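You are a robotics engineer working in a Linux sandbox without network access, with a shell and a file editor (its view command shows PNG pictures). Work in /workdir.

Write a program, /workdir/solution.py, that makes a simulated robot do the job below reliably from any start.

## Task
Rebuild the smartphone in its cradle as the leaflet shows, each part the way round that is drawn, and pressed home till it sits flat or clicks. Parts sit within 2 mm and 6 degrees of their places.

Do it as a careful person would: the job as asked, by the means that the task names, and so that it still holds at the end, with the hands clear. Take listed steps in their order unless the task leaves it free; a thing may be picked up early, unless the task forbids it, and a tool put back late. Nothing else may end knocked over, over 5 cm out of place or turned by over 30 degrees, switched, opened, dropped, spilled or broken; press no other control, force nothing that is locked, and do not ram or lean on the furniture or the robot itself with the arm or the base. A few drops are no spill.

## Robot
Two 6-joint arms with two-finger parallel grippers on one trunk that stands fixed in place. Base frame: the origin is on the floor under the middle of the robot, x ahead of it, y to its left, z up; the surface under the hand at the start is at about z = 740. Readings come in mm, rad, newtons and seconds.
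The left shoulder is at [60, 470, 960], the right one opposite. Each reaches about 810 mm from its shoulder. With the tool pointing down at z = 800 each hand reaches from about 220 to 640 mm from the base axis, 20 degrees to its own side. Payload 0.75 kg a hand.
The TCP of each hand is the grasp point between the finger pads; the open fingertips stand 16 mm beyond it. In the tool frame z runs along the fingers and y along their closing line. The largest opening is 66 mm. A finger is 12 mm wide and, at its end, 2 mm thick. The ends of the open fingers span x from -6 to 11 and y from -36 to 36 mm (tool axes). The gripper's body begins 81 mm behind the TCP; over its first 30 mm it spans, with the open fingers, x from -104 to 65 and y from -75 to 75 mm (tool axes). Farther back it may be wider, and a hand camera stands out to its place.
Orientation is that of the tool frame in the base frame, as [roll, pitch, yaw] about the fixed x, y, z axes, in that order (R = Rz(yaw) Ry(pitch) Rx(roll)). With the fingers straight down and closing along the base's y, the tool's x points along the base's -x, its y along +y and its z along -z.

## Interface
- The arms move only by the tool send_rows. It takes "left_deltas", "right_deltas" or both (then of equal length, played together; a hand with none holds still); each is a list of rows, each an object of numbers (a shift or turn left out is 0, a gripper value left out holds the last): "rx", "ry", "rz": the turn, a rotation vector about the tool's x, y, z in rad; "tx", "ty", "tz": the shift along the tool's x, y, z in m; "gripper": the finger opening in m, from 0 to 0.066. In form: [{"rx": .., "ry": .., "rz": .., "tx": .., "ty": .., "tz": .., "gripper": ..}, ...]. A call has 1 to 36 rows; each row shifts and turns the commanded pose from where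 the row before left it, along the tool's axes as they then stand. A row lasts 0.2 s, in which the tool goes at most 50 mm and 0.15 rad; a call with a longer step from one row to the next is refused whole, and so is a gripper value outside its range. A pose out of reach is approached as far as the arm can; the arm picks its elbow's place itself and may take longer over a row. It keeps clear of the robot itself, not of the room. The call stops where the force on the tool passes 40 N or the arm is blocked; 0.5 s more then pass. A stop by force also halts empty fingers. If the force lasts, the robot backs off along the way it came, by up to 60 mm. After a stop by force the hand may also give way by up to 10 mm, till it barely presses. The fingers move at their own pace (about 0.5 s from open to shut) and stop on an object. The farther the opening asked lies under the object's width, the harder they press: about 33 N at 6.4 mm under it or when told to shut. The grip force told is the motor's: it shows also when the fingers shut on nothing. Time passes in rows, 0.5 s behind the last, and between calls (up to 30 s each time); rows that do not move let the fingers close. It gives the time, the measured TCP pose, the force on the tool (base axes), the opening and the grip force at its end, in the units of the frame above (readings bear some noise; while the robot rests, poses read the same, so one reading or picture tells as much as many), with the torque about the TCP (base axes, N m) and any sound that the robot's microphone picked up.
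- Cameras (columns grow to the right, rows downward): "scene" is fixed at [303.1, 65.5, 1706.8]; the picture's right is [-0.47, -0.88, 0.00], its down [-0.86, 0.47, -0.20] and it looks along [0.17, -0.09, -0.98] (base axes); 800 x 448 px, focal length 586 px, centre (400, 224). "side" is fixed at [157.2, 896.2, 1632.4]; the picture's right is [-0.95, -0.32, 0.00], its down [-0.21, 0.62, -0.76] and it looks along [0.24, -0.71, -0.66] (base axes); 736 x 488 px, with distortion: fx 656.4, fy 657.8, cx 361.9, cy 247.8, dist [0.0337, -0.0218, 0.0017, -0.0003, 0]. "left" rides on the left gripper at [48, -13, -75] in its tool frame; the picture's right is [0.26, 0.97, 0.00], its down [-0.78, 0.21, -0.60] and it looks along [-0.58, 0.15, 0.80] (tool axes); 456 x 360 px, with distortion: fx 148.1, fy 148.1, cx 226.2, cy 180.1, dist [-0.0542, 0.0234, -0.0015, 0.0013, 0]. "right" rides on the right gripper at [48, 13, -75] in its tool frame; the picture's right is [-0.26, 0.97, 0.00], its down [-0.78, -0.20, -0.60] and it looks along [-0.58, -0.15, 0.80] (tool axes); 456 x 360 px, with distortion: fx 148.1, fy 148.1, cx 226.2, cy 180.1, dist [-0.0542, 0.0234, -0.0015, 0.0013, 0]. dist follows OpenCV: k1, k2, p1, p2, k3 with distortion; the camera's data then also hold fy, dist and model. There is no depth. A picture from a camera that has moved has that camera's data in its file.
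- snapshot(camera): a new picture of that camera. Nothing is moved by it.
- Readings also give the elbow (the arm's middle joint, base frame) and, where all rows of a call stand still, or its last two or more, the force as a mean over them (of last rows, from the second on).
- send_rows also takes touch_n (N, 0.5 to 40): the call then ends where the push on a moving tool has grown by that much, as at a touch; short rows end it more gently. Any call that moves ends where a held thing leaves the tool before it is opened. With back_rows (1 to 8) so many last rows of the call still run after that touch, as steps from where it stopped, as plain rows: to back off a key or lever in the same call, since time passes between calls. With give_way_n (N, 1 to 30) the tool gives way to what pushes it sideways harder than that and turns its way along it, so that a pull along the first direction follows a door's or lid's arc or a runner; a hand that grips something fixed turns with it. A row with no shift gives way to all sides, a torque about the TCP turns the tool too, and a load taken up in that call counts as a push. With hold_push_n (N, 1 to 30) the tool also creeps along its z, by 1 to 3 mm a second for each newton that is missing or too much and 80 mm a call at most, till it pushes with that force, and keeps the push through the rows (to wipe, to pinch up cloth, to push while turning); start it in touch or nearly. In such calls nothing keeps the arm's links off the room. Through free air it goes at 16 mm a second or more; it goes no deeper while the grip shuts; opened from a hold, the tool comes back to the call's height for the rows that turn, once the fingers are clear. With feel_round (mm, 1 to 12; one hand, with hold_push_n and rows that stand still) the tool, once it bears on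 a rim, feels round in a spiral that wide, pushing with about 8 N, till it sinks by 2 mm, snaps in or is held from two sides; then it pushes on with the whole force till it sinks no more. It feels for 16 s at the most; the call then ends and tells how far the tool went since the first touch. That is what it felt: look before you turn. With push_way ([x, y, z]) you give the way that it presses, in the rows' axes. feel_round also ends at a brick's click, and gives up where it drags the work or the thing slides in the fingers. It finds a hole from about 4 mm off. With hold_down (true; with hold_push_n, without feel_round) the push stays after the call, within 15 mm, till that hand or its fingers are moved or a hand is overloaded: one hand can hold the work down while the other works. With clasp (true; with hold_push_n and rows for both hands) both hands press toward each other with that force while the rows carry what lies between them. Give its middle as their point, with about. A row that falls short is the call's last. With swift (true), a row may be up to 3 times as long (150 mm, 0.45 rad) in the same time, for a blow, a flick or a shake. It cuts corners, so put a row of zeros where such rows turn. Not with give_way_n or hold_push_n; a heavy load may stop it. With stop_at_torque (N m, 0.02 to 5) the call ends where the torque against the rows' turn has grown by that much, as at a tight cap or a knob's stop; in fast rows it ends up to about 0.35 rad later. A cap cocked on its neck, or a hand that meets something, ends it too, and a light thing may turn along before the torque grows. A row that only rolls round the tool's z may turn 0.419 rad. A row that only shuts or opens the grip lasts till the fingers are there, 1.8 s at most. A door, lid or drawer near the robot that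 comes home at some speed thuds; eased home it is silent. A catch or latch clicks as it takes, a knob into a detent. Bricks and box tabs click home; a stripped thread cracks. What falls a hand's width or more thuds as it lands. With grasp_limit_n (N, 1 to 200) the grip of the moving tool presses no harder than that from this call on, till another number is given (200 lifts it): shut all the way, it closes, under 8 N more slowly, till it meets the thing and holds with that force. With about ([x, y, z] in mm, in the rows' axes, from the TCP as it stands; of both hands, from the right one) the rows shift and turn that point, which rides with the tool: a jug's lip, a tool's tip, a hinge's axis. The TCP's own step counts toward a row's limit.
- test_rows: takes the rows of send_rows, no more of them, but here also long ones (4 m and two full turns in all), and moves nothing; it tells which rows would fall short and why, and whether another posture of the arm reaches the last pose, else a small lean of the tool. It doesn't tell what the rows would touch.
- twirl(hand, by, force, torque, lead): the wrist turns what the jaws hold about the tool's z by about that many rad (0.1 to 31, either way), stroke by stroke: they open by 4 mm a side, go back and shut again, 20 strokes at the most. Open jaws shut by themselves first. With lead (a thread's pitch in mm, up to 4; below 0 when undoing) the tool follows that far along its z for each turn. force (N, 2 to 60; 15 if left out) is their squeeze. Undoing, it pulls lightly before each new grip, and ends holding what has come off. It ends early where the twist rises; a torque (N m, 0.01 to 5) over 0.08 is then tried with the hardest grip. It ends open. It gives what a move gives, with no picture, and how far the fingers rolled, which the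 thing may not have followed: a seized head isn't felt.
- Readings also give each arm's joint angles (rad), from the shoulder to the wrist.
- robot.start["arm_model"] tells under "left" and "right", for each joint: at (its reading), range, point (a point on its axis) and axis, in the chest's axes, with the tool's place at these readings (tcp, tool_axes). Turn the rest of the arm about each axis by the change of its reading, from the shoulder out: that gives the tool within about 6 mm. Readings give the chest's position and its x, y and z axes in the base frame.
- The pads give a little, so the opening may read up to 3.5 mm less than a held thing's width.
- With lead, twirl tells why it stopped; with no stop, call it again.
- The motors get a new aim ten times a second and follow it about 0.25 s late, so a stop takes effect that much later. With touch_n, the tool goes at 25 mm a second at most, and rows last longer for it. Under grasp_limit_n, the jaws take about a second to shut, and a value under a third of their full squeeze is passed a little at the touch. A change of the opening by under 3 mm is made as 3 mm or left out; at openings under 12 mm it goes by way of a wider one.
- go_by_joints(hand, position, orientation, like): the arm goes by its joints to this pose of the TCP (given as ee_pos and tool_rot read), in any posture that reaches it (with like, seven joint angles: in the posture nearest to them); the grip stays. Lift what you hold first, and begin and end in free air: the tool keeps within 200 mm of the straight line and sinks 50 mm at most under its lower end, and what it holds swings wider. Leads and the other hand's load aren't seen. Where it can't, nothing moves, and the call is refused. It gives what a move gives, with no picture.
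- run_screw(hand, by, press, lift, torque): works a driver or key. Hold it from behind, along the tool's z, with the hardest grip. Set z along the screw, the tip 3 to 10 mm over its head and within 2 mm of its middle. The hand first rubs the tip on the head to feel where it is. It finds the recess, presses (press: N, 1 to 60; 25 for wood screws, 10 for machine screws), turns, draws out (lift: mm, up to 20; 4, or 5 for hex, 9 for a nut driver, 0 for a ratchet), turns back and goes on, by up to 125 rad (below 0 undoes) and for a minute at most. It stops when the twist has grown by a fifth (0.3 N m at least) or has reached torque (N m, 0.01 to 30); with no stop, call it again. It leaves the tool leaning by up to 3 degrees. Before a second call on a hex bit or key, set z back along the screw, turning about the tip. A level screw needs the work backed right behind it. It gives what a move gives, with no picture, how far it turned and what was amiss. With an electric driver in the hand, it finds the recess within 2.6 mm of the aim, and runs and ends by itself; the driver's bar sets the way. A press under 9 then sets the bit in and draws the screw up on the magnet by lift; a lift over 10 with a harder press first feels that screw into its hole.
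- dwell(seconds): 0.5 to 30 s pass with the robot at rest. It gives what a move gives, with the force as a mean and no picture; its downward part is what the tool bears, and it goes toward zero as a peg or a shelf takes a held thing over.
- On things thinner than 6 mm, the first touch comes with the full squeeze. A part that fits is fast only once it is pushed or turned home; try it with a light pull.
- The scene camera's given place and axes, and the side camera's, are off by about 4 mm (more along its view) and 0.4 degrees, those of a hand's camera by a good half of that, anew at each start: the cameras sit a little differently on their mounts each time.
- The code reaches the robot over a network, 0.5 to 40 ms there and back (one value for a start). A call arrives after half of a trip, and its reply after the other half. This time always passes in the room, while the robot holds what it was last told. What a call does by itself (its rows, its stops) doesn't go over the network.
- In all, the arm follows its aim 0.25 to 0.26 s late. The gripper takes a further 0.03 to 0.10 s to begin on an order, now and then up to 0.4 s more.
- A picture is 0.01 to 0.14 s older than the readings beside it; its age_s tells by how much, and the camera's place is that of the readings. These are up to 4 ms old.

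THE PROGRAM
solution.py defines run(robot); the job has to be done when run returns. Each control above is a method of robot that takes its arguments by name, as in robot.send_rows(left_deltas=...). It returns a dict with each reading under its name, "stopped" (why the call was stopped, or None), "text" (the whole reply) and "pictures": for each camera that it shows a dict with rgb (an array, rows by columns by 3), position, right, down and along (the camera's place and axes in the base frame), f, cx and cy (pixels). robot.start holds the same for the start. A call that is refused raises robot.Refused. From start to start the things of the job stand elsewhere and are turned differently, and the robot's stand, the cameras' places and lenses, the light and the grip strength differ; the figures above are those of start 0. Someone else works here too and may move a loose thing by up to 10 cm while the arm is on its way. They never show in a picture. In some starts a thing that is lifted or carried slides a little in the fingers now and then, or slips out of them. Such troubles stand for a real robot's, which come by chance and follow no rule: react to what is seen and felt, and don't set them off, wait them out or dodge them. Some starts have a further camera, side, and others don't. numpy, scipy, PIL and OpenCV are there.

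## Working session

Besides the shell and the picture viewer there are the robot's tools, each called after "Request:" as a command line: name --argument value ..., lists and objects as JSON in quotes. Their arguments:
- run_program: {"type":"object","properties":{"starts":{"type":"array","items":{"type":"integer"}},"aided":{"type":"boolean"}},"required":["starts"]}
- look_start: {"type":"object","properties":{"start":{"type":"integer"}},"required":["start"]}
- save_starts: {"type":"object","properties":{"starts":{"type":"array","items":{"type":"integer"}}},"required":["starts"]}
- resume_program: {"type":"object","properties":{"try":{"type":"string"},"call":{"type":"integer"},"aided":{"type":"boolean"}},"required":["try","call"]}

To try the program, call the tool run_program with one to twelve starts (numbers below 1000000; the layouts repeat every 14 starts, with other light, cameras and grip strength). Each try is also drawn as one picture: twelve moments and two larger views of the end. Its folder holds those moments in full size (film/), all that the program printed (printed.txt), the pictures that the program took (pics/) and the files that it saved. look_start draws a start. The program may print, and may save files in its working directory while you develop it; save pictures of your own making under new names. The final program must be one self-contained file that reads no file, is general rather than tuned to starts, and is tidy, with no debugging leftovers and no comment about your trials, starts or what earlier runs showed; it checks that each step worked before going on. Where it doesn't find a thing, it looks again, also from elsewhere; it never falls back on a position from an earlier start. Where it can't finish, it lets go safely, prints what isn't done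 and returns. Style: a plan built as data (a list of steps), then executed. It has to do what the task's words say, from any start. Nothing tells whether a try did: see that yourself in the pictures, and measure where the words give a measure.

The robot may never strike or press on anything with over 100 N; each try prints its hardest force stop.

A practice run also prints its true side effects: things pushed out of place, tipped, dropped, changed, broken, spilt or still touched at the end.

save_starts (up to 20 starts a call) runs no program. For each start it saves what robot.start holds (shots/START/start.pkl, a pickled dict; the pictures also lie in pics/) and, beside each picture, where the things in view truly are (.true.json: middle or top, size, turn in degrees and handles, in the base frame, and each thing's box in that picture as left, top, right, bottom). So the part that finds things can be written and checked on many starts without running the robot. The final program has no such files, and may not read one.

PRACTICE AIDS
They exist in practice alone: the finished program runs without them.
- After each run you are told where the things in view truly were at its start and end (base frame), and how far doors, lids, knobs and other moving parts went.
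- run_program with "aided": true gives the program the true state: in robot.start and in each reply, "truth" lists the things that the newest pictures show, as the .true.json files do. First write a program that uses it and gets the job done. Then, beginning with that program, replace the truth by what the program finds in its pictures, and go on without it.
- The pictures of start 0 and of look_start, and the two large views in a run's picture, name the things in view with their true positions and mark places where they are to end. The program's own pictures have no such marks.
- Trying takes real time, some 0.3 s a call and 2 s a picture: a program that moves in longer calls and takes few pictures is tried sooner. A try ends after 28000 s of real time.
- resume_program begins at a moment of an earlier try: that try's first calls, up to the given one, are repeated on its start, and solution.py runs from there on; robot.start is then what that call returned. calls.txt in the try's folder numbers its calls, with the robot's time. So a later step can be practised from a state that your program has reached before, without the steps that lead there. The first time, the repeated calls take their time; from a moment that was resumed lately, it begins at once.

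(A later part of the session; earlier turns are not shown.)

```bash
cd /workdir && wc -l src/*.py && cat src/a_head.py src/b_models.py
```

```text
   70 src/a_head.py
  173 src/b_models.py
  244 src/c_match.py
  277 src/d_arm.py
  144 src/e_sight.py
  520 src/f_job.py
   74 src/z_debug.py
 1502 total
"""Rebuilds the smartphone in its cradle.

The arms read their own pose only roughly, so the hand cameras do the measuring: drawn models of the parts are
matched to the pictures, and one Kalman filter keeps the poses of all things together with the arms' errors.
Lengths are in mm, angles in rad. The x axis of each thing runs along the phone, toward its camera end.
"""
import os                                                   #D
os.environ['OPENBLAS_NUM_THREADS'] = '1'                    #D
import sys, pickle, time; sys.path.insert(0, '/workdir/dev')  #D
from collections import Counter, namedtuple
from itertools import product

import cv2
import numpy as np
from scipy import ndimage
from scipy.spatial import ConvexHull
from scipy.spatial.transform import Rotation
cv2.setNumThreads(1)                                        #D
np.set_printoptions(precision=2, suppress=True, linewidth=200)  #D


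# ------------------------------------------------------------------------------------------------ poses

def turn(vector):
    return cv2.Rodrigues(np.asarray(vector, float))[0]


def pose_of(R=None, position=(0, 0, 0)):
    T = np.eye(4)
    if R is not None:
        T[:3, :3] = R
    T[:3, 3] = position
    return T


def flat(x=0., y=0., z=0., yaw=0.):
    return pose_of(turn([0, 0, yaw]), (x, y, z))


def raised(T, by):
    return flat(z=by) @ T


def twist(d):
    return pose_of(turn(d[3:]), d[:3])


def untwist(T):
    return np.r_[T[:3, 3], Rotation.from_matrix(T[:3, :3]).as_rotvec()]


def inv(T):
    return pose_of(T[:3, :3].T, -T[:3, :3].T @ T[:3, 3])


def apply(T, points):
    return np.asarray(points, float) @ T[:3, :3].T + T[:3, 3]


def yaw_of(T):
    return np.arctan2(T[1, 0], T[0, 0])


def adjoint(T):
    R = T[:3, :3]
    return np.block([[R, np.cross(T[:3, 3], R.T).T], [np.zeros((3, 3)), R]])


def spread(shift, height, tilt, yaw):
    return np.array([shift, shift, height, tilt, tilt, yaw], float)
# ------------------------------------------------------------------------------------------------ things

TABLE_Z, MAT_HEIGHT, STAND_HEIGHT = 740., 6., 7.
PLAY = .37
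SIGNS = list(product((-1, 1), repeat=2))

# size: length, width, height.  host, seat: what takes the part, and where.  mat, stand: where it is laid out.
# bite: height of the fingertips over its underside.  period: the turn in degrees after which it looks the same.
# hover: the height over its seat at which it is let go, or None if it has to be drawn in between its brackets.
Part = namedtuple('Part', 'size host seat mat stand bite period hover clicks')
FRAME = 'screen frame'
PARTS = {
    FRAME: Part((136, 60, 4.4), 'cradle', (0, 0, 11.85), 'wide mat', (52, -45), .6, 360, .3, False),
    'earpiece': Part((10, 18, 4.5), FRAME, (55.8, -17.5, 4.4), 'module mat', (85, -62), 1.5, 180, None, False),
    'wide camera': Part((12, 12, 6), FRAME, (54.8, 3, 4.4), 'module mat', (85, 0), 3, 90, 2., True),
    'main camera': Part((14, 14, 7), FRAME, (53.8, 19.5, 4.4), 'module mat', (85, 62), 3.8, 90, 2., True),
    'vibration unit': Part((16, 11, 5), FRAME, (-51.6, -21.2, 4.4), 'module mat', (30, -62), 1.7, 180, None, False),
    'loudspeaker': Part((18, 22, 5), FRAME, (-51.6, 15.6, 4.4), 'module mat', (30, 62), 1.7, 180, None, False),
    'charging socket': Part((18, 14, 5), FRAME, (-51.6, -5.55, 4.4), 'module mat', (30, 0), 2.3, 360, 2., True),
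    'main board': Part((24, 53, 2), FRAME, (31.6, 0, 4.4), 'wide mat', (-85, -45), .2, 360, None, False),
    'card reader': Part((14, 17, 2.9), 'main board', (0, -14.2, 2), 'module mat', (-25, -35), .3, 180, 2., True),
    'chip shield': Part((18, 24, 2.9), 'main board', (0, 11.5, 2), 'module mat', (-25, 35), .3, 180, 2., True),
    'battery': Part((56, 53, 4.5), FRAME, (-11.5, 0, 4.4), 'wide mat', (-85, 45), 1.2, 360, None, False),
    'speaker cover': Part((18, 55, 1.5), FRAME, (-51.6, 0, 9.7), 'module mat', (-82, -45), -1.3, 180, 1.8, True),
    'board cover': Part((24, 55, 1.5), FRAME, (31.6, 0, 9.7), 'module mat', (-82, 45), -1.3, 180, 1.8, True),
    'back cover': Part((136, 60, 9), FRAME, (0, 0, 4.4), None, None, 4., 360, 2.6, True),
}
MATS = {'module mat': (230, 190), 'wide mat': (260, 190)}

UNKNOWN, SHADOWY = '?', 'nest'
PAINTS = dict(
    table=(106, 134, 147), mat=(185, 182, 165), stand=(120, 117, 103), finger=(34, 33, 31), plate=(62, 64, 66),
    nest=(180, 178, 160), screw=(190, 190, 185), ochre=(170, 134, 35),
    yellow=(205, 165, 52), black=(30, 30, 30), metal=(142, 144, 140), pocket=(114, 116, 114), brass=(188, 153, 65),
    charcoal=(56, 56, 54), ring=(176, 176, 170), lens=(35, 35, 35), iris=(54, 66, 118), red=(172, 68, 53),
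    slot=(58, 48, 45), cone=(90, 92, 90), blue=(60, 93, 150), tin=(188, 188, 180), chip=(48, 50, 54),
    white=(220, 216, 198), silver=(203, 202, 194), orange=(155, 83, 40), copper=(178, 113, 62), dot=(80, 58, 40),
    gold=(215, 188, 82), green=(55, 107, 70), clip=(120, 135, 115), grey=(128, 130, 128), band=(205, 168, 45),
    print=(115, 115, 112), teal=(55, 138, 126), island=(62, 64, 62))


def rect(length, width, x=0., y=0., radius=0.):
    arc = np.linspace(0, np.pi / 2, 4 if radius > 1.6 else 2) if radius else [0.]
    return np.array([(x + a * (length / 2 - radius) + radius * np.cos(t + i * np.pi / 2),
                      y + b * (width / 2 - radius) + radius * np.sin(t + i * np.pi / 2))
                     for i, (a, b) in enumerate([(1, 1), (-1, 1), (-1, -1), (1, -1)]) for t in arc])


def disc(diameter, x=0., y=0.):
    t = np.arange(14) * np.pi / 7
    return np.c_[x + .508 * diameter * np.cos(t), y + .508 * diameter * np.sin(t)]


def arrow(tail, tip, half_width):
    return np.array([(tip, 0), (tail, half_width), (tail, -half_width)], float)


def at_height(outline, z):
    return np.c_[outline, np.full(len(outline), float(z))]


def decals(z, *marks):
    return [(at_height(outline, z + .01 * (i + 1)), paint) for i, (outline, paint) in enumerate(marks)]


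def prism(outline, bottom, top, paint, top_outline=None):
    """The faces of an upright body; its sides are painted by the way they face, as they catch the light differently."""
    low, high = at_height(outline, bottom), at_height(outline if top_outline is None else top_outline, top)
    faces = [(high, paint)]
    for i in range(-1, len(low) - 1):
        out = np.cross(low[i + 1] - low[i], high[i] - low[i])
        way = int(np.round(np.arctan2(out[1], out[0]) / (np.pi / 2) + .01)) % 4
        faces.append((np.array([low[i], low[i + 1], high[i + 1], high[i]]), f'{paint}|{way}'))
    return faces


def hull(points, paint):
    shell = ConvexHull(points)
    rings = [(points[corners], plane[:3]) for corners, plane in zip(shell.simplices, shell.equations)]
    return [(r if np.cross(r[1] - r[0], r[2] - r[0]) @ out > 0 else r[::-1], paint) for r, out in rings]


def brackets(name, paint, height):
    """The four corner pieces that hold a part on its host."""
    (length, width, _), (x, y, z) = PARTS[name].size, PARTS[name].seat
    a, b = length / 2 + PLAY, width / 2 + PLAY
    return [face for i, j in SIGNS
            for outline in (rect(4, 1, x + i * (a - 1), y + j * (b + .5)), rect(1, 4, x + i * (a + .5), y + j * (b - 1)))
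            for face in prism(outline, z, z + height, paint)]


class Shape:
    """Flat convex faces, each a ring of corners with a paint."""

    def __init__(self, faces):
        self.paints = [paint for _, paint in faces]
        self.corners = np.vstack([ring for ring, _ in faces])
        self.first = np.cumsum([0] + [len(ring) for ring, _ in faces])
        self.next = np.arange(len(self.corners)) + 1
        self.next[self.first[1:] - 1] = self.first[:-1]
        normals = np.add.reduceat(np.cross(self.corners, self.corners[self.next]), self.first[:-1])
        self.normals = normals / np.maximum(np.linalg.norm(normals, axis=1), 1e-9)[:, None]


def part_shape(name, paint, *marks, radius=0., proud=.35, more=()):
    length, width, height = PARTS[name].size
    return Shape(prism(rect(length, width, radius=radius), 0, height, paint) + decals(height + proud, *marks) + list(more))


def frame_shape():
    held = [name for name, part in PARTS.items() if part.host == FRAME and 'cover' not in name]
    pockets = [(rect(*np.subtract(PARTS[name].size[:2], 2), *PARTS[name].seat[:2]), 'pocket') for name in held]
    outline = rect(136, 59.6, radius=6)
    return Shape(prism(outline, 0, 2.6, 'chip')[1:] + prism(outline, 2.6, 4.4, 'metal')
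                 + decals(4.4, *pockets) + decals(4.6, (arrow(-10, 10.2, 13), 'yellow'))
                 + [face for name in held for face in brackets(name, 'black', 1.5)]
                 + [face for i in (-1, 1) for face in prism(rect(1.07, 23.6, i * 65.4), 4.4, 6.6, 'black')])


def cradle_shape():
    faces = prism(rect(175.3, 99.35, radius=4.8), -5.5, 0, 'plate')
    faces += decals(0, (arrow(-14.1, 16, 18), 'ochre'), (arrow(72, 86.4, 10.3), 'ochre'))
    for i in (-1, 1):
        faces += prism(rect(29.5, 70.5, i * 58.6), 0, 11.85, 'nest')
    for i, j in SIGNS:
        faces += decals(1.35, (disc(7.1, i * 80.6, j * 42.75), 'screw'), (disc(3.1, i * 80.6, j * 42.75), 'plate'))
        for guide in (rect(3.4, 18, i * 70.1, j * 21.4), rect(21.1, 3.4, i * 61.25, j * 32.1)):
            faces += prism(guide, 11.85, 15.2, 'nest')
    return Shape(faces)


def mat_shape(mat):
    stands = [rect(.6 * part.size[0], .6 * part.size[1], *part.stand) for part in PARTS.values() if part.mat == mat]
    return Shape(prism(rect(*MATS[mat], radius=7.5), -MAT_HEIGHT, 0, 'mat')
                 + [face for outline in stands for face in prism(outline, 0, STAND_HEIGHT, 'stand')])


def finger_shape(opening):
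    """The fingers in the tool's axes; only their ends are drawn, what lies behind them just hides the view."""
    end = np.array([(8.4, .1, 16.6), (-1.5, .1, 16.6), (8.4, 1.5, 16.6), (-1.5, 1.5, 16.6),
                    (15.7, 2.8, -15), (-11.55, 2.8, -15), (15.9, 12.95, -15), (-7.55, 12.95, -15)])
    root = np.array([(15.5, 2.5, -14), (-13, 2.5, -14), (15.5, 13, -14), (-10, 13, -14), (24, 4.5, -44), (24, 24, -44),
                     (27, 5.5, -54), (27, 25, -54), (-28, 6, -55), (-28, 25, -55), (24, 6, -72), (24, 26, -72),
                     (-28, 7, -72), (-28, 26, -72)])
    return Shape([face for side in (-1, 1) for points, paint in ((end, 'finger'), (root, UNKNOWN))
                  for face in hull((points + (0, opening / 2, 0)) * (1, side, 1), paint)])


SHAPES = {name: part_shape(name, *paints, **options) for name, paints, options in [
    ('main camera', ['brass', (disc(11.2), 'ring'), (disc(9.3), 'lens'), (disc(4.2), 'iris')], dict(proud=.45)),
    ('wide camera', ['charcoal', (disc(9.8), 'ring'), (disc(7.8), 'lens'), (disc(3.7), 'iris')], {}),
    ('earpiece', ['red', (rect(3.7, 12.7, radius=1.2), 'slot')], {}),
    ('loudspeaker', ['charcoal', (rect(12.3, 16.4, radius=2.5), 'ring'), (rect(8, 12, radius=2), 'cone')], {}),
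    ('charging socket', ['blue', (rect(8.2, 9.2, -4.5), 'tin'), (rect(3.8, 3.8, 4.65, 3), 'chip'),
                         (rect(1.2, 2.4, 5.6, -3.5), 'tin'), (rect(1.2, 2.4, 3.1, -3.5), 'tin')], {}),
    ('vibration unit', ['silver', (rect(10.7, 5.7), 'orange')], {}),
    ('chip shield', ['copper', *[(disc(1.5, x, y), 'dot') for x in (-4, 4) for y in (-7, 0, 7)]], {}),
    ('card reader', ['white', (rect(8, 10, radius=1), 'gold'), (rect(8, .4), 'dot')], {}),
    ('board cover', ['grey', (rect(1.65, 18, 6, -14), 'gold'), (rect(1.65, 18, -6, 14), 'gold')], dict(radius=1)),
    ('speaker cover', ['charcoal', (rect(1.65, 18, 4.5, -14), 'gold'), (rect(1.65, 18, -4.5, 14), 'gold')], dict(radius=1)),
    ('main board', ['green', (rect(8.8, 8.8, 1, 14.9), 'chip'), (rect(5.8, 4.8, 3, 4.9), 'chip'),
                    (rect(2.2, 1.2, -3.9, 7.9), 'white'), (rect(1.2, 2.2, -3.9, 4.9), 'white'),
                    *[(rect(1.8, 3, x, y), 'gold') for x in (-3.5, 0, 3.5) for y in (-16.1, -11.6)]],
     dict(proud=0, more=brackets('chip shield', 'clip', 1.2) + brackets('card reader', 'black', 1.2))),
    ('battery', ['charcoal', (rect(9.45, 51.4, 22.2), 'band'), (rect(7, 27, 8.2, 8), UNKNOWN), (rect(2.6, 42.5, -.7, -.3), 'print'),
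                 *[(rect(1.5, 21.7 + end, -7.3 - 2.9 * i, (21.7 - end) / 2), 'print') for i, end in enumerate((16, 22, 21, 15, 15, 19))]],
     dict(proud=.1)),
    ('back cover', ['teal', (rect(16.8, 32.3, 53.9, 11.5, radius=4), 'island'), (disc(12.2, 54, 19.6), 'ring'),
                    (disc(9.6, 54, 19.6), 'lens'), (disc(10.4, 54, 3), 'ring'), (disc(8.3, 54, 3), 'lens'),
                    (rect(7, 30, -42.5), UNKNOWN)], dict(radius=6, proud=.5)),
]}
SHAPES.update({FRAME: frame_shape(), 'cradle': cradle_shape(), **{mat: mat_shape(mat) for mat in MATS}})
TABLE = Shape(decals(TABLE_Z, (rect(450, 1100, 530), 'table')))
```

```bash
cd /workdir && cat src/f_job.py | head -420
```

```text
# ------------------------------------------------------------------------------------------------ the job

LEANS = {36: .5, 28: 0, 20: 1, 10: 4}
CEILING, THIN, RELAY_COST = 785., 2.5, 6.
INSET, RISE, DOWN = 1.5, (2., 1.6), np.array([0, 0, -1.])
PARKING = {hand: flat(370, 340 * side, 900) @ leaning(0, .35) for hand, side in SIDE.items()}
FINGER_POINTS = np.array([(x + k * grown_x, y + k * grown_y, 16.6 - k * 31.6)
                          for k in (0, .05, .1, .16, .23, .3, .4, .6, 1)
                          for x, grown_x in ((-2.5, -7), (3.5, 0), (9.5, 6.3)) for y, grown_y in ((0, 2.8), (2, 11))])

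# pose: the tool in the part's axes.  across: how wide the part is between the fingers.
Grip = namedtuple('Grip', 'pose across cost')
# spot: where the part is set down on the way, or None if it goes to its seat.
Leg = namedtuple('Leg', 'cost arm grip spot')


class Unfinished(Exception):
    pass


def seat_of(name):
    return flat(*PARTS[name].seat)


def outline_of(name):
    return at_height(rect(*PARTS[name].size[:2]), 0)


def grips_for(name, lowest_bite):
    (length, width, height), bite = PARTS[name].size, max(PARTS[name].bite, lowest_bite)
    for quarter, (lean, cost) in product(range(4), LEANS.items()):
        across = length if quarter % 2 else width
        if across <= 60:
            yield Grip(leaning(quarter * np.pi / 2, np.radians(lean), bite), across, cost + 8 * (height < THIN and across < width))


def leading_corner(name, side):
    return np.array([-1, side, 0]) * PARTS[name].size / 2


def entering(name, side, tilt):
    """The part's pose from its seat as it enters, with the corner toward the arm lowest."""
    part, corner = PARTS[name], leading_corner(name, side)
    if part.hover is None:
        shift, (pitch, roll) = -INSET * np.sign(corner), np.maximum(tilt, np.divide(RISE, part.size[:2]))
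    else:
        shift, (pitch, roll) = (0, 0, part.hover), tilt
    R = turn([-side * roll, -pitch, 0])
    return pose_of(R, corner - R @ corner + shift)


def intrusion(T, opening, height_under):
    """How deep the fingers or the hand would reach into things at this pose."""
    fingers = apply(T, np.vstack([(FINGER_POINTS + (0, opening / 2, 0)) * (1, side, 1) for side in (-1, 1)]))
    hand = apply(T, HAND_OUTLINE[:-2])
    return max((height_under(fingers) - fingers[:, 2]).max(), (np.maximum(height_under(hand), TABLE_Z + 20) + 6 - hand[:, 2]).max(), 0)


class Job:
    def __init__(self, robot):
        self.robot, self.belief = robot, Belief()
        self.arms = [Arm(robot, self.belief, hand) for hand in SIDE]
        self.sight = Sight(robot, self.belief)
        self.home, self.pressed, self.setbacks, self.out = set(), set(), Counter(), set(SIDE)

    # ---------------------------------------------------------------- getting about

    def held_by(self, arm):
        return [name for name in PARTS if self.belief.parent.get(name) == arm.tool]

    def park(self, arm):
        if arm.hand in self.out:
            arm.send(arm.through(arm.way_to(PARKING[arm.hand], CEILING + 25)))
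            self.out.remove(arm.hand)

    def go(self, arm, T, **options):
        """Brings a hand over the work to a pose, once the other one is out of the way."""
        self.park(self.arms[arm is self.arms[0]])
        self.out.add(arm.hand)
        load = [apply(self.belief.local[name], outline_of(name)) for name in self.held_by(arm)]
        far = np.hypot(*(apply(T, TIP) - arm.tip())[:2]) > 25 or np.abs(arm.angles_for(T) - arm.angles).max() > .3
        arm.run_in(T, way=arm.way_to(raised(T, 8), CEILING, load) if far else [], **options)

    def look_from(self, arm, x, y, z):
        views = [flat(x, y, z) @ leaning(heading * SIDE[arm.hand], lean) for lean in (.6, .4) for heading in (0, -.3, -.6, -1.2, .5)]
        self.go(arm, next((T for T in views if arm.reaches(T)), views[2]), opening=66)
        return self.sight.picture(arm)

    def nearer_arm(self, y):
        """The arm for work at this y; near the middle, the one that is out already."""
        return max(self.arms, key=lambda arm: y * SIDE[arm.hand] + 50 * (arm.hand in self.out))

    # ---------------------------------------------------------------- finding things

    def survey(self):
        """Measures the fingers in the hand cameras, and finds the cradle, the mats and the back cover."""
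        left, right = self.arms
        for arm in self.arms:
            picture = Picture(self.robot.start['pictures'][arm.hand])
            picture.image[..., 1:] = 0
            self.belief.learn(*self.sight.match(arm, picture, arm.tool)[1])
        self.find_fixture(left, 'cradle', 540, 20)
        self.find_fixture(left, 'wide mat', 500, 220)
        self.belief.put('back cover', None, flat(500, 230, TABLE_Z), spread(50, 5, .1, 1))
        self.find('back cover')
        self.find_fixture(right, 'module mat', 500, -180)

    def find_fixture(self, arm, name, x, y):
        sigma, level = spread(10, .2, .001, .1), TABLE_Z + MAT_HEIGHT
        self.belief.put(name, None, flat(x, y, level), sigma)
        for part in PARTS:
            if PARTS[part].mat == name:
                self.belief.put(part, name, flat(*PARTS[part].stand, STAND_HEIGHT), spread(.5, .15, .004, .01))
        for dx, dy in ((-25, 0), (-60, 50), (-60, -50), (-100, 0)):
            picture = self.look_from(arm, x + dx, y + dy + 40 * SIDE[arm.hand] * (name == 'cradle'), 870)
            if self.sight.search(arm, picture, name, (x, y, level), 140, np.radians(np.arange(-32, 33, 4)), sigma):
                self.sight.see(arm, picture, name)
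                self.sight.see(arm, picture, arm.tool)
                return
        raise Unfinished(f'the {name} was not found')

    def find(self, name):
        """Looks for a part around where it was last believed to be, then further and further off."""
        part, last = PARTS[name], self.belief.pose(name)
        large = max(part.size) > 100
        (x, y), z, step = last[:2, 3], *((870, 130) if large else (805, 80))
        yaws = yaw_of(last) + np.radians(np.arange(-part.period / 2, part.period / 2, 7.5 if max(part.size) > 50 else 15))
        places = {(np.clip(x + i * step, 400, 560), np.clip(y + j * step, -380, 420)) for i, j in product(range(-1, 2), range(-2, 3))}
        for px, py in sorted(places, key=lambda place: np.hypot((4 if large else 1) * (place[0] - x), place[1] - y)):
            arm = self.nearer_arm(py)
            picture = self.look_from(arm, px - 15, py, z)
            self.take_bearings(arm, picture, [name])
            if self.sight.search(arm, picture, name, (px, py, TABLE_Z + 4 + 8 * (not large)), 1.5 * step, yaws, spread(4, 2.5, .05, .15)):
                note('FOUND', name, untwist(self.belief.pose(name)) * (1, 1, 1, 57.3, 57.3, 57.3), level=0)  #D
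                return
        raise Unfinished(f'the {name} was not found')

    def take_bearings(self, arm, picture, doubtful):
        """Measures the nearest of the large things, and the phone if it is near, which tells where the camera is."""
        def distance(name):
            return np.linalg.norm(self.belief.pose(name)[:3, 3] - arm.tip())

        self.sight.see(arm, picture, min((name for name in ('cradle', *MATS) if name in self.belief.local), key=distance), doubtful)
        for host in (FRAME, 'main board'):
            if host in self.home and host not in doubtful and distance(host) < 130:
                if host == FRAME or any(PARTS[name].host == host for name in doubtful):
                    self.sight.see(arm, picture, host, doubtful)

    def measure(self, arm, picture, name):
        """Tells whether a part shows at or near the pose at which it is believed to be."""
        if self.sight.see(arm, picture, name):
            return True
        self.belief.loosen(name, spread(3, 1.5, .1, .15))
        return self.sight.see(arm, picture, name)

    def check(self, arm, name):
        picture = self.sight.picture(arm)
        self.take_bearings(arm, picture, [name])
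        seen = self.measure(arm, picture, name)
        note('   OFFSET', name, self.offset(name) * (1, 1, 1, 1e3, 1e3, 1e3), level=1 if np.abs(self.offset(name)).max() < 10 else 3)  #D
        return seen

    def inspect(self, *names):
        """Measures parts in the phone from above and from two sides, and looks for those that aren't there."""
        x, y, _ = np.mean([self.place_of(name)[:3, 3] for name in names], 0)
        arm, sightings = self.nearer_arm(y), Counter()
        for name in names:
            self.belief.put(name, PARTS[name].host, seat_of(name), spread(1.5, 1, .06, .06 if max(PARTS[name].size) < 100 else .02))
        for dx, dy in ((-8, 0), (-75, -10), (-45, 70)):
            picture = self.look_from(arm, x + dx, y + dy * SIDE[arm.hand], 795)
            self.take_bearings(arm, picture, names)
            sightings.update(name for name in names if self.measure(arm, picture, name))
        for name in names:
            note('  INSPECT', name, sightings[name], self.offset(name) * (1, 1, 1, 1e3, 1e3, 1e3), 'misfit', np.array(self.misfit(name)), level=0)  #D
            if sightings[name] < 2:
                self.find(name)

    def place_of(self, name):
        return self.belief.pose(PARTS[name].host) @ seat_of(name)

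    def offset(self, name):
        return untwist(inv(self.place_of(name)) @ self.belief.pose(name))

    def corner_offsets(self, name, pose=np.eye(4)):
        """How far the part's corners are from where they would be at this pose from its seat."""
        return apply(twist(self.offset(name)), outline_of(name)) - apply(pose, outline_of(name))

    def misfit(self, name):
        """How far the part's corners are aside of their places, and above them, at the most."""
        offsets = self.corner_offsets(name)
        return np.abs(offsets[:, :2]).max(), offsets[:, 2].max()

    # ---------------------------------------------------------------- choosing how to carry

    def surroundings(self, name, pose):
        return self.sight.relief(*pose[:2, 3], 180, .6, self.belief.family(name))

    def tilt_for(self, arm, name, grip_pose):
        """The least pitch or roll at which an arm with this grip can bring the part to its seat, or None."""
        way = np.array([1, 0] if abs(grip_pose[0, 1]) > .7 else [0, 1])
        tilts = (way * tilt for tilt in np.radians(np.arange(0, 27, 2)))
        return next((tilt for tilt in tilts if arm.works_at(self.place_of(name) @ entering(name, SIDE[arm.hand], tilt) @ grip_pose)), None)

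    def ways_in(self, name, grips):
        """The arms and grips with which a part can be brought to its seat."""
        place = self.place_of(name)
        height_under = self.surroundings(name, place)
        for arm, grip in product(self.arms, grips):
            tilt = self.tilt_for(arm, name, grip.pose)
            if tilt is not None:
                T = place @ entering(name, SIDE[arm.hand], tilt) @ grip.pose
                cost = .04 * np.degrees(tilt.max()) ** 2 + 2 * intrusion(T, grip.across + 2, height_under) + 3 * (not arm.reaches(T, .06))
                yield Leg(cost + grip.cost + self.setbacks[name, arm.hand, grip.across], arm, grip, None)

    def next_leg(self, name):
        """The best way to take a part to its seat, or else to a free spot from which another grip can take it on."""
        here = self.belief.pose(name)
        height_under = self.surroundings(name, here)

        def pick_cost(arm, grip):
            T = here @ grip.pose
            return 2 * intrusion(T, min(grip.across + 4, 66), height_under) if arm.works_at(T, .015) else np.inf

        def by_cost(legs):
            return sorted((leg for leg in legs if leg.cost < np.inf), key=lambda leg: leg.cost)

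        overhanging = self.belief.parent[name] in (PARTS[name].mat or FRAME, FRAME)
        grips = list(grips_for(name, -np.inf if overhanging else .1))
        legs = by_cost(leg._replace(cost=leg.cost + pick_cost(leg.arm, leg.grip)) for leg in self.ways_in(name, grips))
        picks = by_cost(Leg(grip.cost + pick_cost(arm, grip) + self.setbacks[name, arm.hand, grip.across] + RELAY_COST, arm, grip, None)
                        for arm, grip in product(self.arms, grips))
        onward = by_cost(self.ways_in(name, list(grips_for(name, .1))))
        for awkwardness, spot in self.free_spots(name) if picks and onward else ():
            if legs and legs[0].cost < picks[0].cost + onward[0].cost + awkwardness + .5:
                break
            first, second = (next((leg for leg in options[:12] if leg.arm.works_at(spot @ leg.grip.pose, .08)), None)
                             for options in (picks, onward))
            if first:
                rest = second.cost if second else 50 + 30 * awkwardness
                legs = by_cost(legs + [first._replace(cost=first.cost + awkwardness + rest, spot=spot)])
        if not legs:
            raise Unfinished(f'the {name} is out of reach')
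        return legs[0]

    def free_spots(self, name):
        """Poses on the table between the arms with room for the part and the fingers, the least awkward first."""
        length, width, _ = PARTS[name].size
        height_under = self.sight.relief(430, 0, 280, 2, self.belief.family(name))
        grid = np.array([(x, y, 0) for x, y in product(np.linspace(-.5, .5, 31), repeat=2)])
        room = grid * (length + (14 if length > 60 else 36), width + 30, 0)
        places = product(range(360, 441, 20), range(-160, 161, 20), np.radians(np.arange(-120, 121, 15)))
        for awkwardness, x, y, yaw in sorted((np.hypot(x - 400, y) / 200 + abs(yaw) / 2, x, y, yaw) for x, y, yaw in places):
            if height_under(apply(flat(x, y, 0, yaw), room)).max() < TABLE_Z + 1:
                yield awkwardness, flat(x, y, TABLE_Z, yaw)

    # ---------------------------------------------------------------- carrying

    def pick(self, arm, name, grip):
        """Takes a part; tells whether it is in the hand."""
        belief, height = self.belief, PARTS[name].size[2]
        planned = belief.pose(name)
        height_under, clear = self.surroundings(name, planned), height - min(PARTS[name].bite, 0)
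        openings = np.minimum(grip.across + np.array([12, 8, 6, 4]), 66)
        opening = min(openings, key=lambda o: round(intrusion(planned @ grip.pose, o + 2, height_under)))
        self.go(arm, raised(planned @ grip.pose, clear + 22), opening=min(grip.across + 30, 66))
        for above in (clear + 5, None):
            if not self.check(arm, name):
                self.find(name)
                return False
            if np.abs(untwist(inv(planned) @ belief.pose(name)) / (8, 8, 8, .2, .2, .2)).max() > 1:
                return False
            if above:
                arm.settle(raised(belief.pose(name) @ grip.pose, above), 1.5, 1.5, tries=3)
        arm.open(opening, rest=0)
        T = belief.pose(name) @ grip.pose
        arm.settle(raised(T, clear + 3), 1., 1.5, tries=4)
        if arm.settle(T, .9, .5, rise=clear + 3, tries=12):
            note('   at', apply(T, TIP) - arm.tip(), 'opening', opening)  #D
            arm.shut(16 if height < THIN else 30)
        note('   shut', apply(T, TIP) - arm.tip(), 'width', arm.opening, 'of', grip.across, level=1 if -1.6 < arm.opening - grip.across < .5 else 0)  #D
        if not -2.2 < arm.opening - grip.across < 1:
            self.setbacks[name, arm.hand, grip.across] += 1.5
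            arm.open(opening)
            arm.rise(25, pace=.5)
            belief.loosen(name, spread(3, 1, .05, .15))
            return False
        belief.hand_over(name, arm.tool, spread(.7, .4, .03, .02))
        belief.local[name][1, 3] = 0
        self.home.discard(name)
        self.pressed.discard(name)
        arm.holding = arm.opening
        arm.rise(25, pace=.5)
        return True

    def let_go(self, arm, name, onto):
        """Opens as far as there is room, and rises clear of the part."""
        self.belief.hand_over(name, onto, spread(.5, .5, .03, .02))
        height_under = self.surroundings(name, self.belief.pose(name))
        room = min((10, 7, 5, 3.5), key=lambda by: round(intrusion(raised(arm.pose(), .7 * (not PARTS[name].clicks)), arm.opening + by + 1.5, height_under)))
        note('   room', room)  #D
        arm.open(arm.opening + room)
        arm.rise(16, pace=.5)

    def check_hold(self, arm, name):
        """Measures how the part sits between the fingers now."""
        self.belief.loosen(name, spread(.8, .8, .05, .05))
        return self.check(arm, name)

    def set_down(self, arm, name, spot=None):
        """Lays a part on the table, at a given spot or else at the first that the hand reaches."""
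        def goal():
            T = spot @ inv(self.belief.local[name])
            return raised(T, max(spot[2, 3] - apply(T, FINGER_POINTS)[:, 2].min(), 0))

        if spot is None:
            spots = (spot for _, spot in self.free_spots(name) if arm.works_at(spot @ inv(self.belief.local[name])))
            spot = next(spots, self.belief.pose(name))
        self.go(arm, raised(goal(), 12))
        self.check_hold(arm, name)
        arm.run_in(raised(goal(), 4), learn=.7)
        arm.run_in(raised(goal(), -1), learn=0)
        self.let_go(arm, name, None)
        x, y, _ = self.belief.local[name][:3, 3]
        self.belief.put(name, None, flat(x, y, spot[2, 3], yaw_of(self.belief.local[name])), spread(2, .3, .003, .06))

    def draw_in(self, arm, name, tilt):
        """Sets a part's lowest corner down inside its brackets and draws it up against them, first across, then along.

        Tells whether the picture shows it between them."""
        side, place = SIDE[arm.hand], self.place_of(name)
        corner, pose = leading_corner(name, side), entering(name, side, tilt)
        along, across = np.sign(corner[:2, None]) * place[:3, :2].T

        def stray():
            return apply(self.belief.pose(name), corner) - apply(place, corner)

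        def push(way, force):
            arm.lead(pose_of(None, way * (max(-way @ stray(), 0) + .5)) @ arm.pose(), force)
            note('   push', stray() * (1, -side, 1), (self.offset(name)[3:] * 1e3).round(), level=2)  #D

        T = place @ pose @ inv(self.belief.local[name])
        arm.settle(raised(T, 5), 1., 1.5, tries=3)
        arm.settle(raised(T, .3), .9, 1.2, tries=8)
        push(DOWN, 4.5 * DOWN)
        push(across, 4.5 * DOWN + 1.5 * across)
        roll, _, yaw = self.offset(name)[3:]
        R = place[:3, :3] @ turn([side * np.clip(-side * roll - max(tilt[1], .008), 0, .03), 0, -yaw]) @ place[:3, :3].T
        pivot = apply(self.belief.pose(name), corner)
        arm.lead(pose_of(R, pivot - R @ pivot) @ arm.pose(), 4.5 * DOWN + .7 * across)
        push(along, 4.5 * DOWN + .5 * across + (2.5 if PARTS[name].size[1] > 50 and tilt[1] < .02 else 1.5) * along)
        arm.lead(arm.pose(), 2 * DOWN)
        self.jolted(FRAME)
        self.belief.loosen(name, spread(.8, .4, .015, .02))
        seen = self.check(arm, name)
        offsets = self.corner_offsets(name, entering(name, side, tilt) @ flat(*INSET * np.sign(corner[:2])))
        note('  DRAWN', name, seen, 'corner', (apply(twist(self.offset(name)), corner) - corner) * (1, -side, 1), (self.offset(name)[3:] * 1e3).round(), 'worst', np.abs(offsets[:, :2]).max(0), level=0)  #D
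        return seen and np.abs(offsets[:, :2]).max() < .85

    def hover_over(self, arm, name, tilt):
        """Holds a part just over its seat, high enough for the fingertips to keep clear of its neighbours."""
        pose = entering(name, SIDE[arm.hand], tilt)
        T = self.place_of(name) @ pose @ inv(self.belief.local[name])
        lift = intrusion(raised(T, -.4), arm.opening + 3.5, self.surroundings(name, T)) * (name != FRAME)
        arm.settle(raised(T, lift + 5), 1., 1.5, tries=3)
        for i in range(16):
            arm.run_in(raised(T, lift), learn=.4)
            offsets = self.corner_offsets(name, raised(pose, lift))
            if np.all(np.abs(offsets) < (1 + .06 * i) * np.array([.6, .6, .9])):
                break
        note('  HOVER', name, i, 'lift %.1f' % lift, self.offset(name)[:3], (self.offset(name)[3:] * 1e3).round(), level=0)  #D
        return True

    def insert(self, arm, name):
        """Puts the part in the hand into its place, or lays it on the table if it is held too badly for that."""
        part = PARTS[name]
        for above in (18, 8, 8, 8, 8):
            tilt = self.tilt_for(arm, name, inv(self.belief.local[name]))
            if tilt is None:
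                break
            self.go(arm, raised(self.place_of(name) @ entering(name, SIDE[arm.hand], tilt) @ inv(self.belief.local[name]), above))
            if not self.check_hold(arm, name):
                break
            if above < 10 and arm.reaches(self.place_of(name) @ entering(name, SIDE[arm.hand], tilt) @ inv(self.belief.local[name]), -.02):
                if (self.draw_in if part.hover is None else self.hover_over)(arm, name, tilt):
                    self.let_go(arm, name, part.host)
                    self.jolted(part.host)
                    return True
                arm.rise(8, pace=.5)
        note('SHIFTED', name, level=0)  #D
        self.set_down(arm, name)
        return False

    def jolted(self, name):
        """Allows for the play that a part and those under it have in their places."""
        while name in PARTS:
            self.belief.loosen(name, spread(.2, 0, 0, .002))
            name = PARTS[name].host

    def carry(self, name):
        """Takes a part one leg further; tells whether it has been put into the phone."""
        leg = self.next_leg(name)
        note('LEG', name, leg.arm.hand, 'cost %.1f' % leg.cost, 'heading %.0f' % np.degrees(yaw_of(leg.grip.pose)), 'lean %.0f' % np.degrees(np.arcsin(leg.grip.pose[2, 0])), *(('tilt', np.degrees(self.tilt_for(leg.arm, name, leg.grip.pose))) if leg.spot is None else ('to', untwist(leg.spot)[[0, 1, 5]])), level=1)  #D
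        try:
            if not self.pick(leg.arm, name, leg.grip):
                return False
            checkpoint(self, 'held ' + name)  #D
            if leg.spot is not None:
                self.set_down(leg.arm, name, leg.spot)
                return False
            self.setbacks[name, leg.arm.hand, leg.grip.across] += .5
            return self.insert(leg.arm, name)
        except Dropped:
            checkpoint(self, 'dropped ' + name)  #D
            self.belief.hand_over(name, None, spread(20, 20, .3, .5))
            leg.arm.rise(20)
            self.find(name)
            return False

    # ---------------------------------------------------------------- pressing
```

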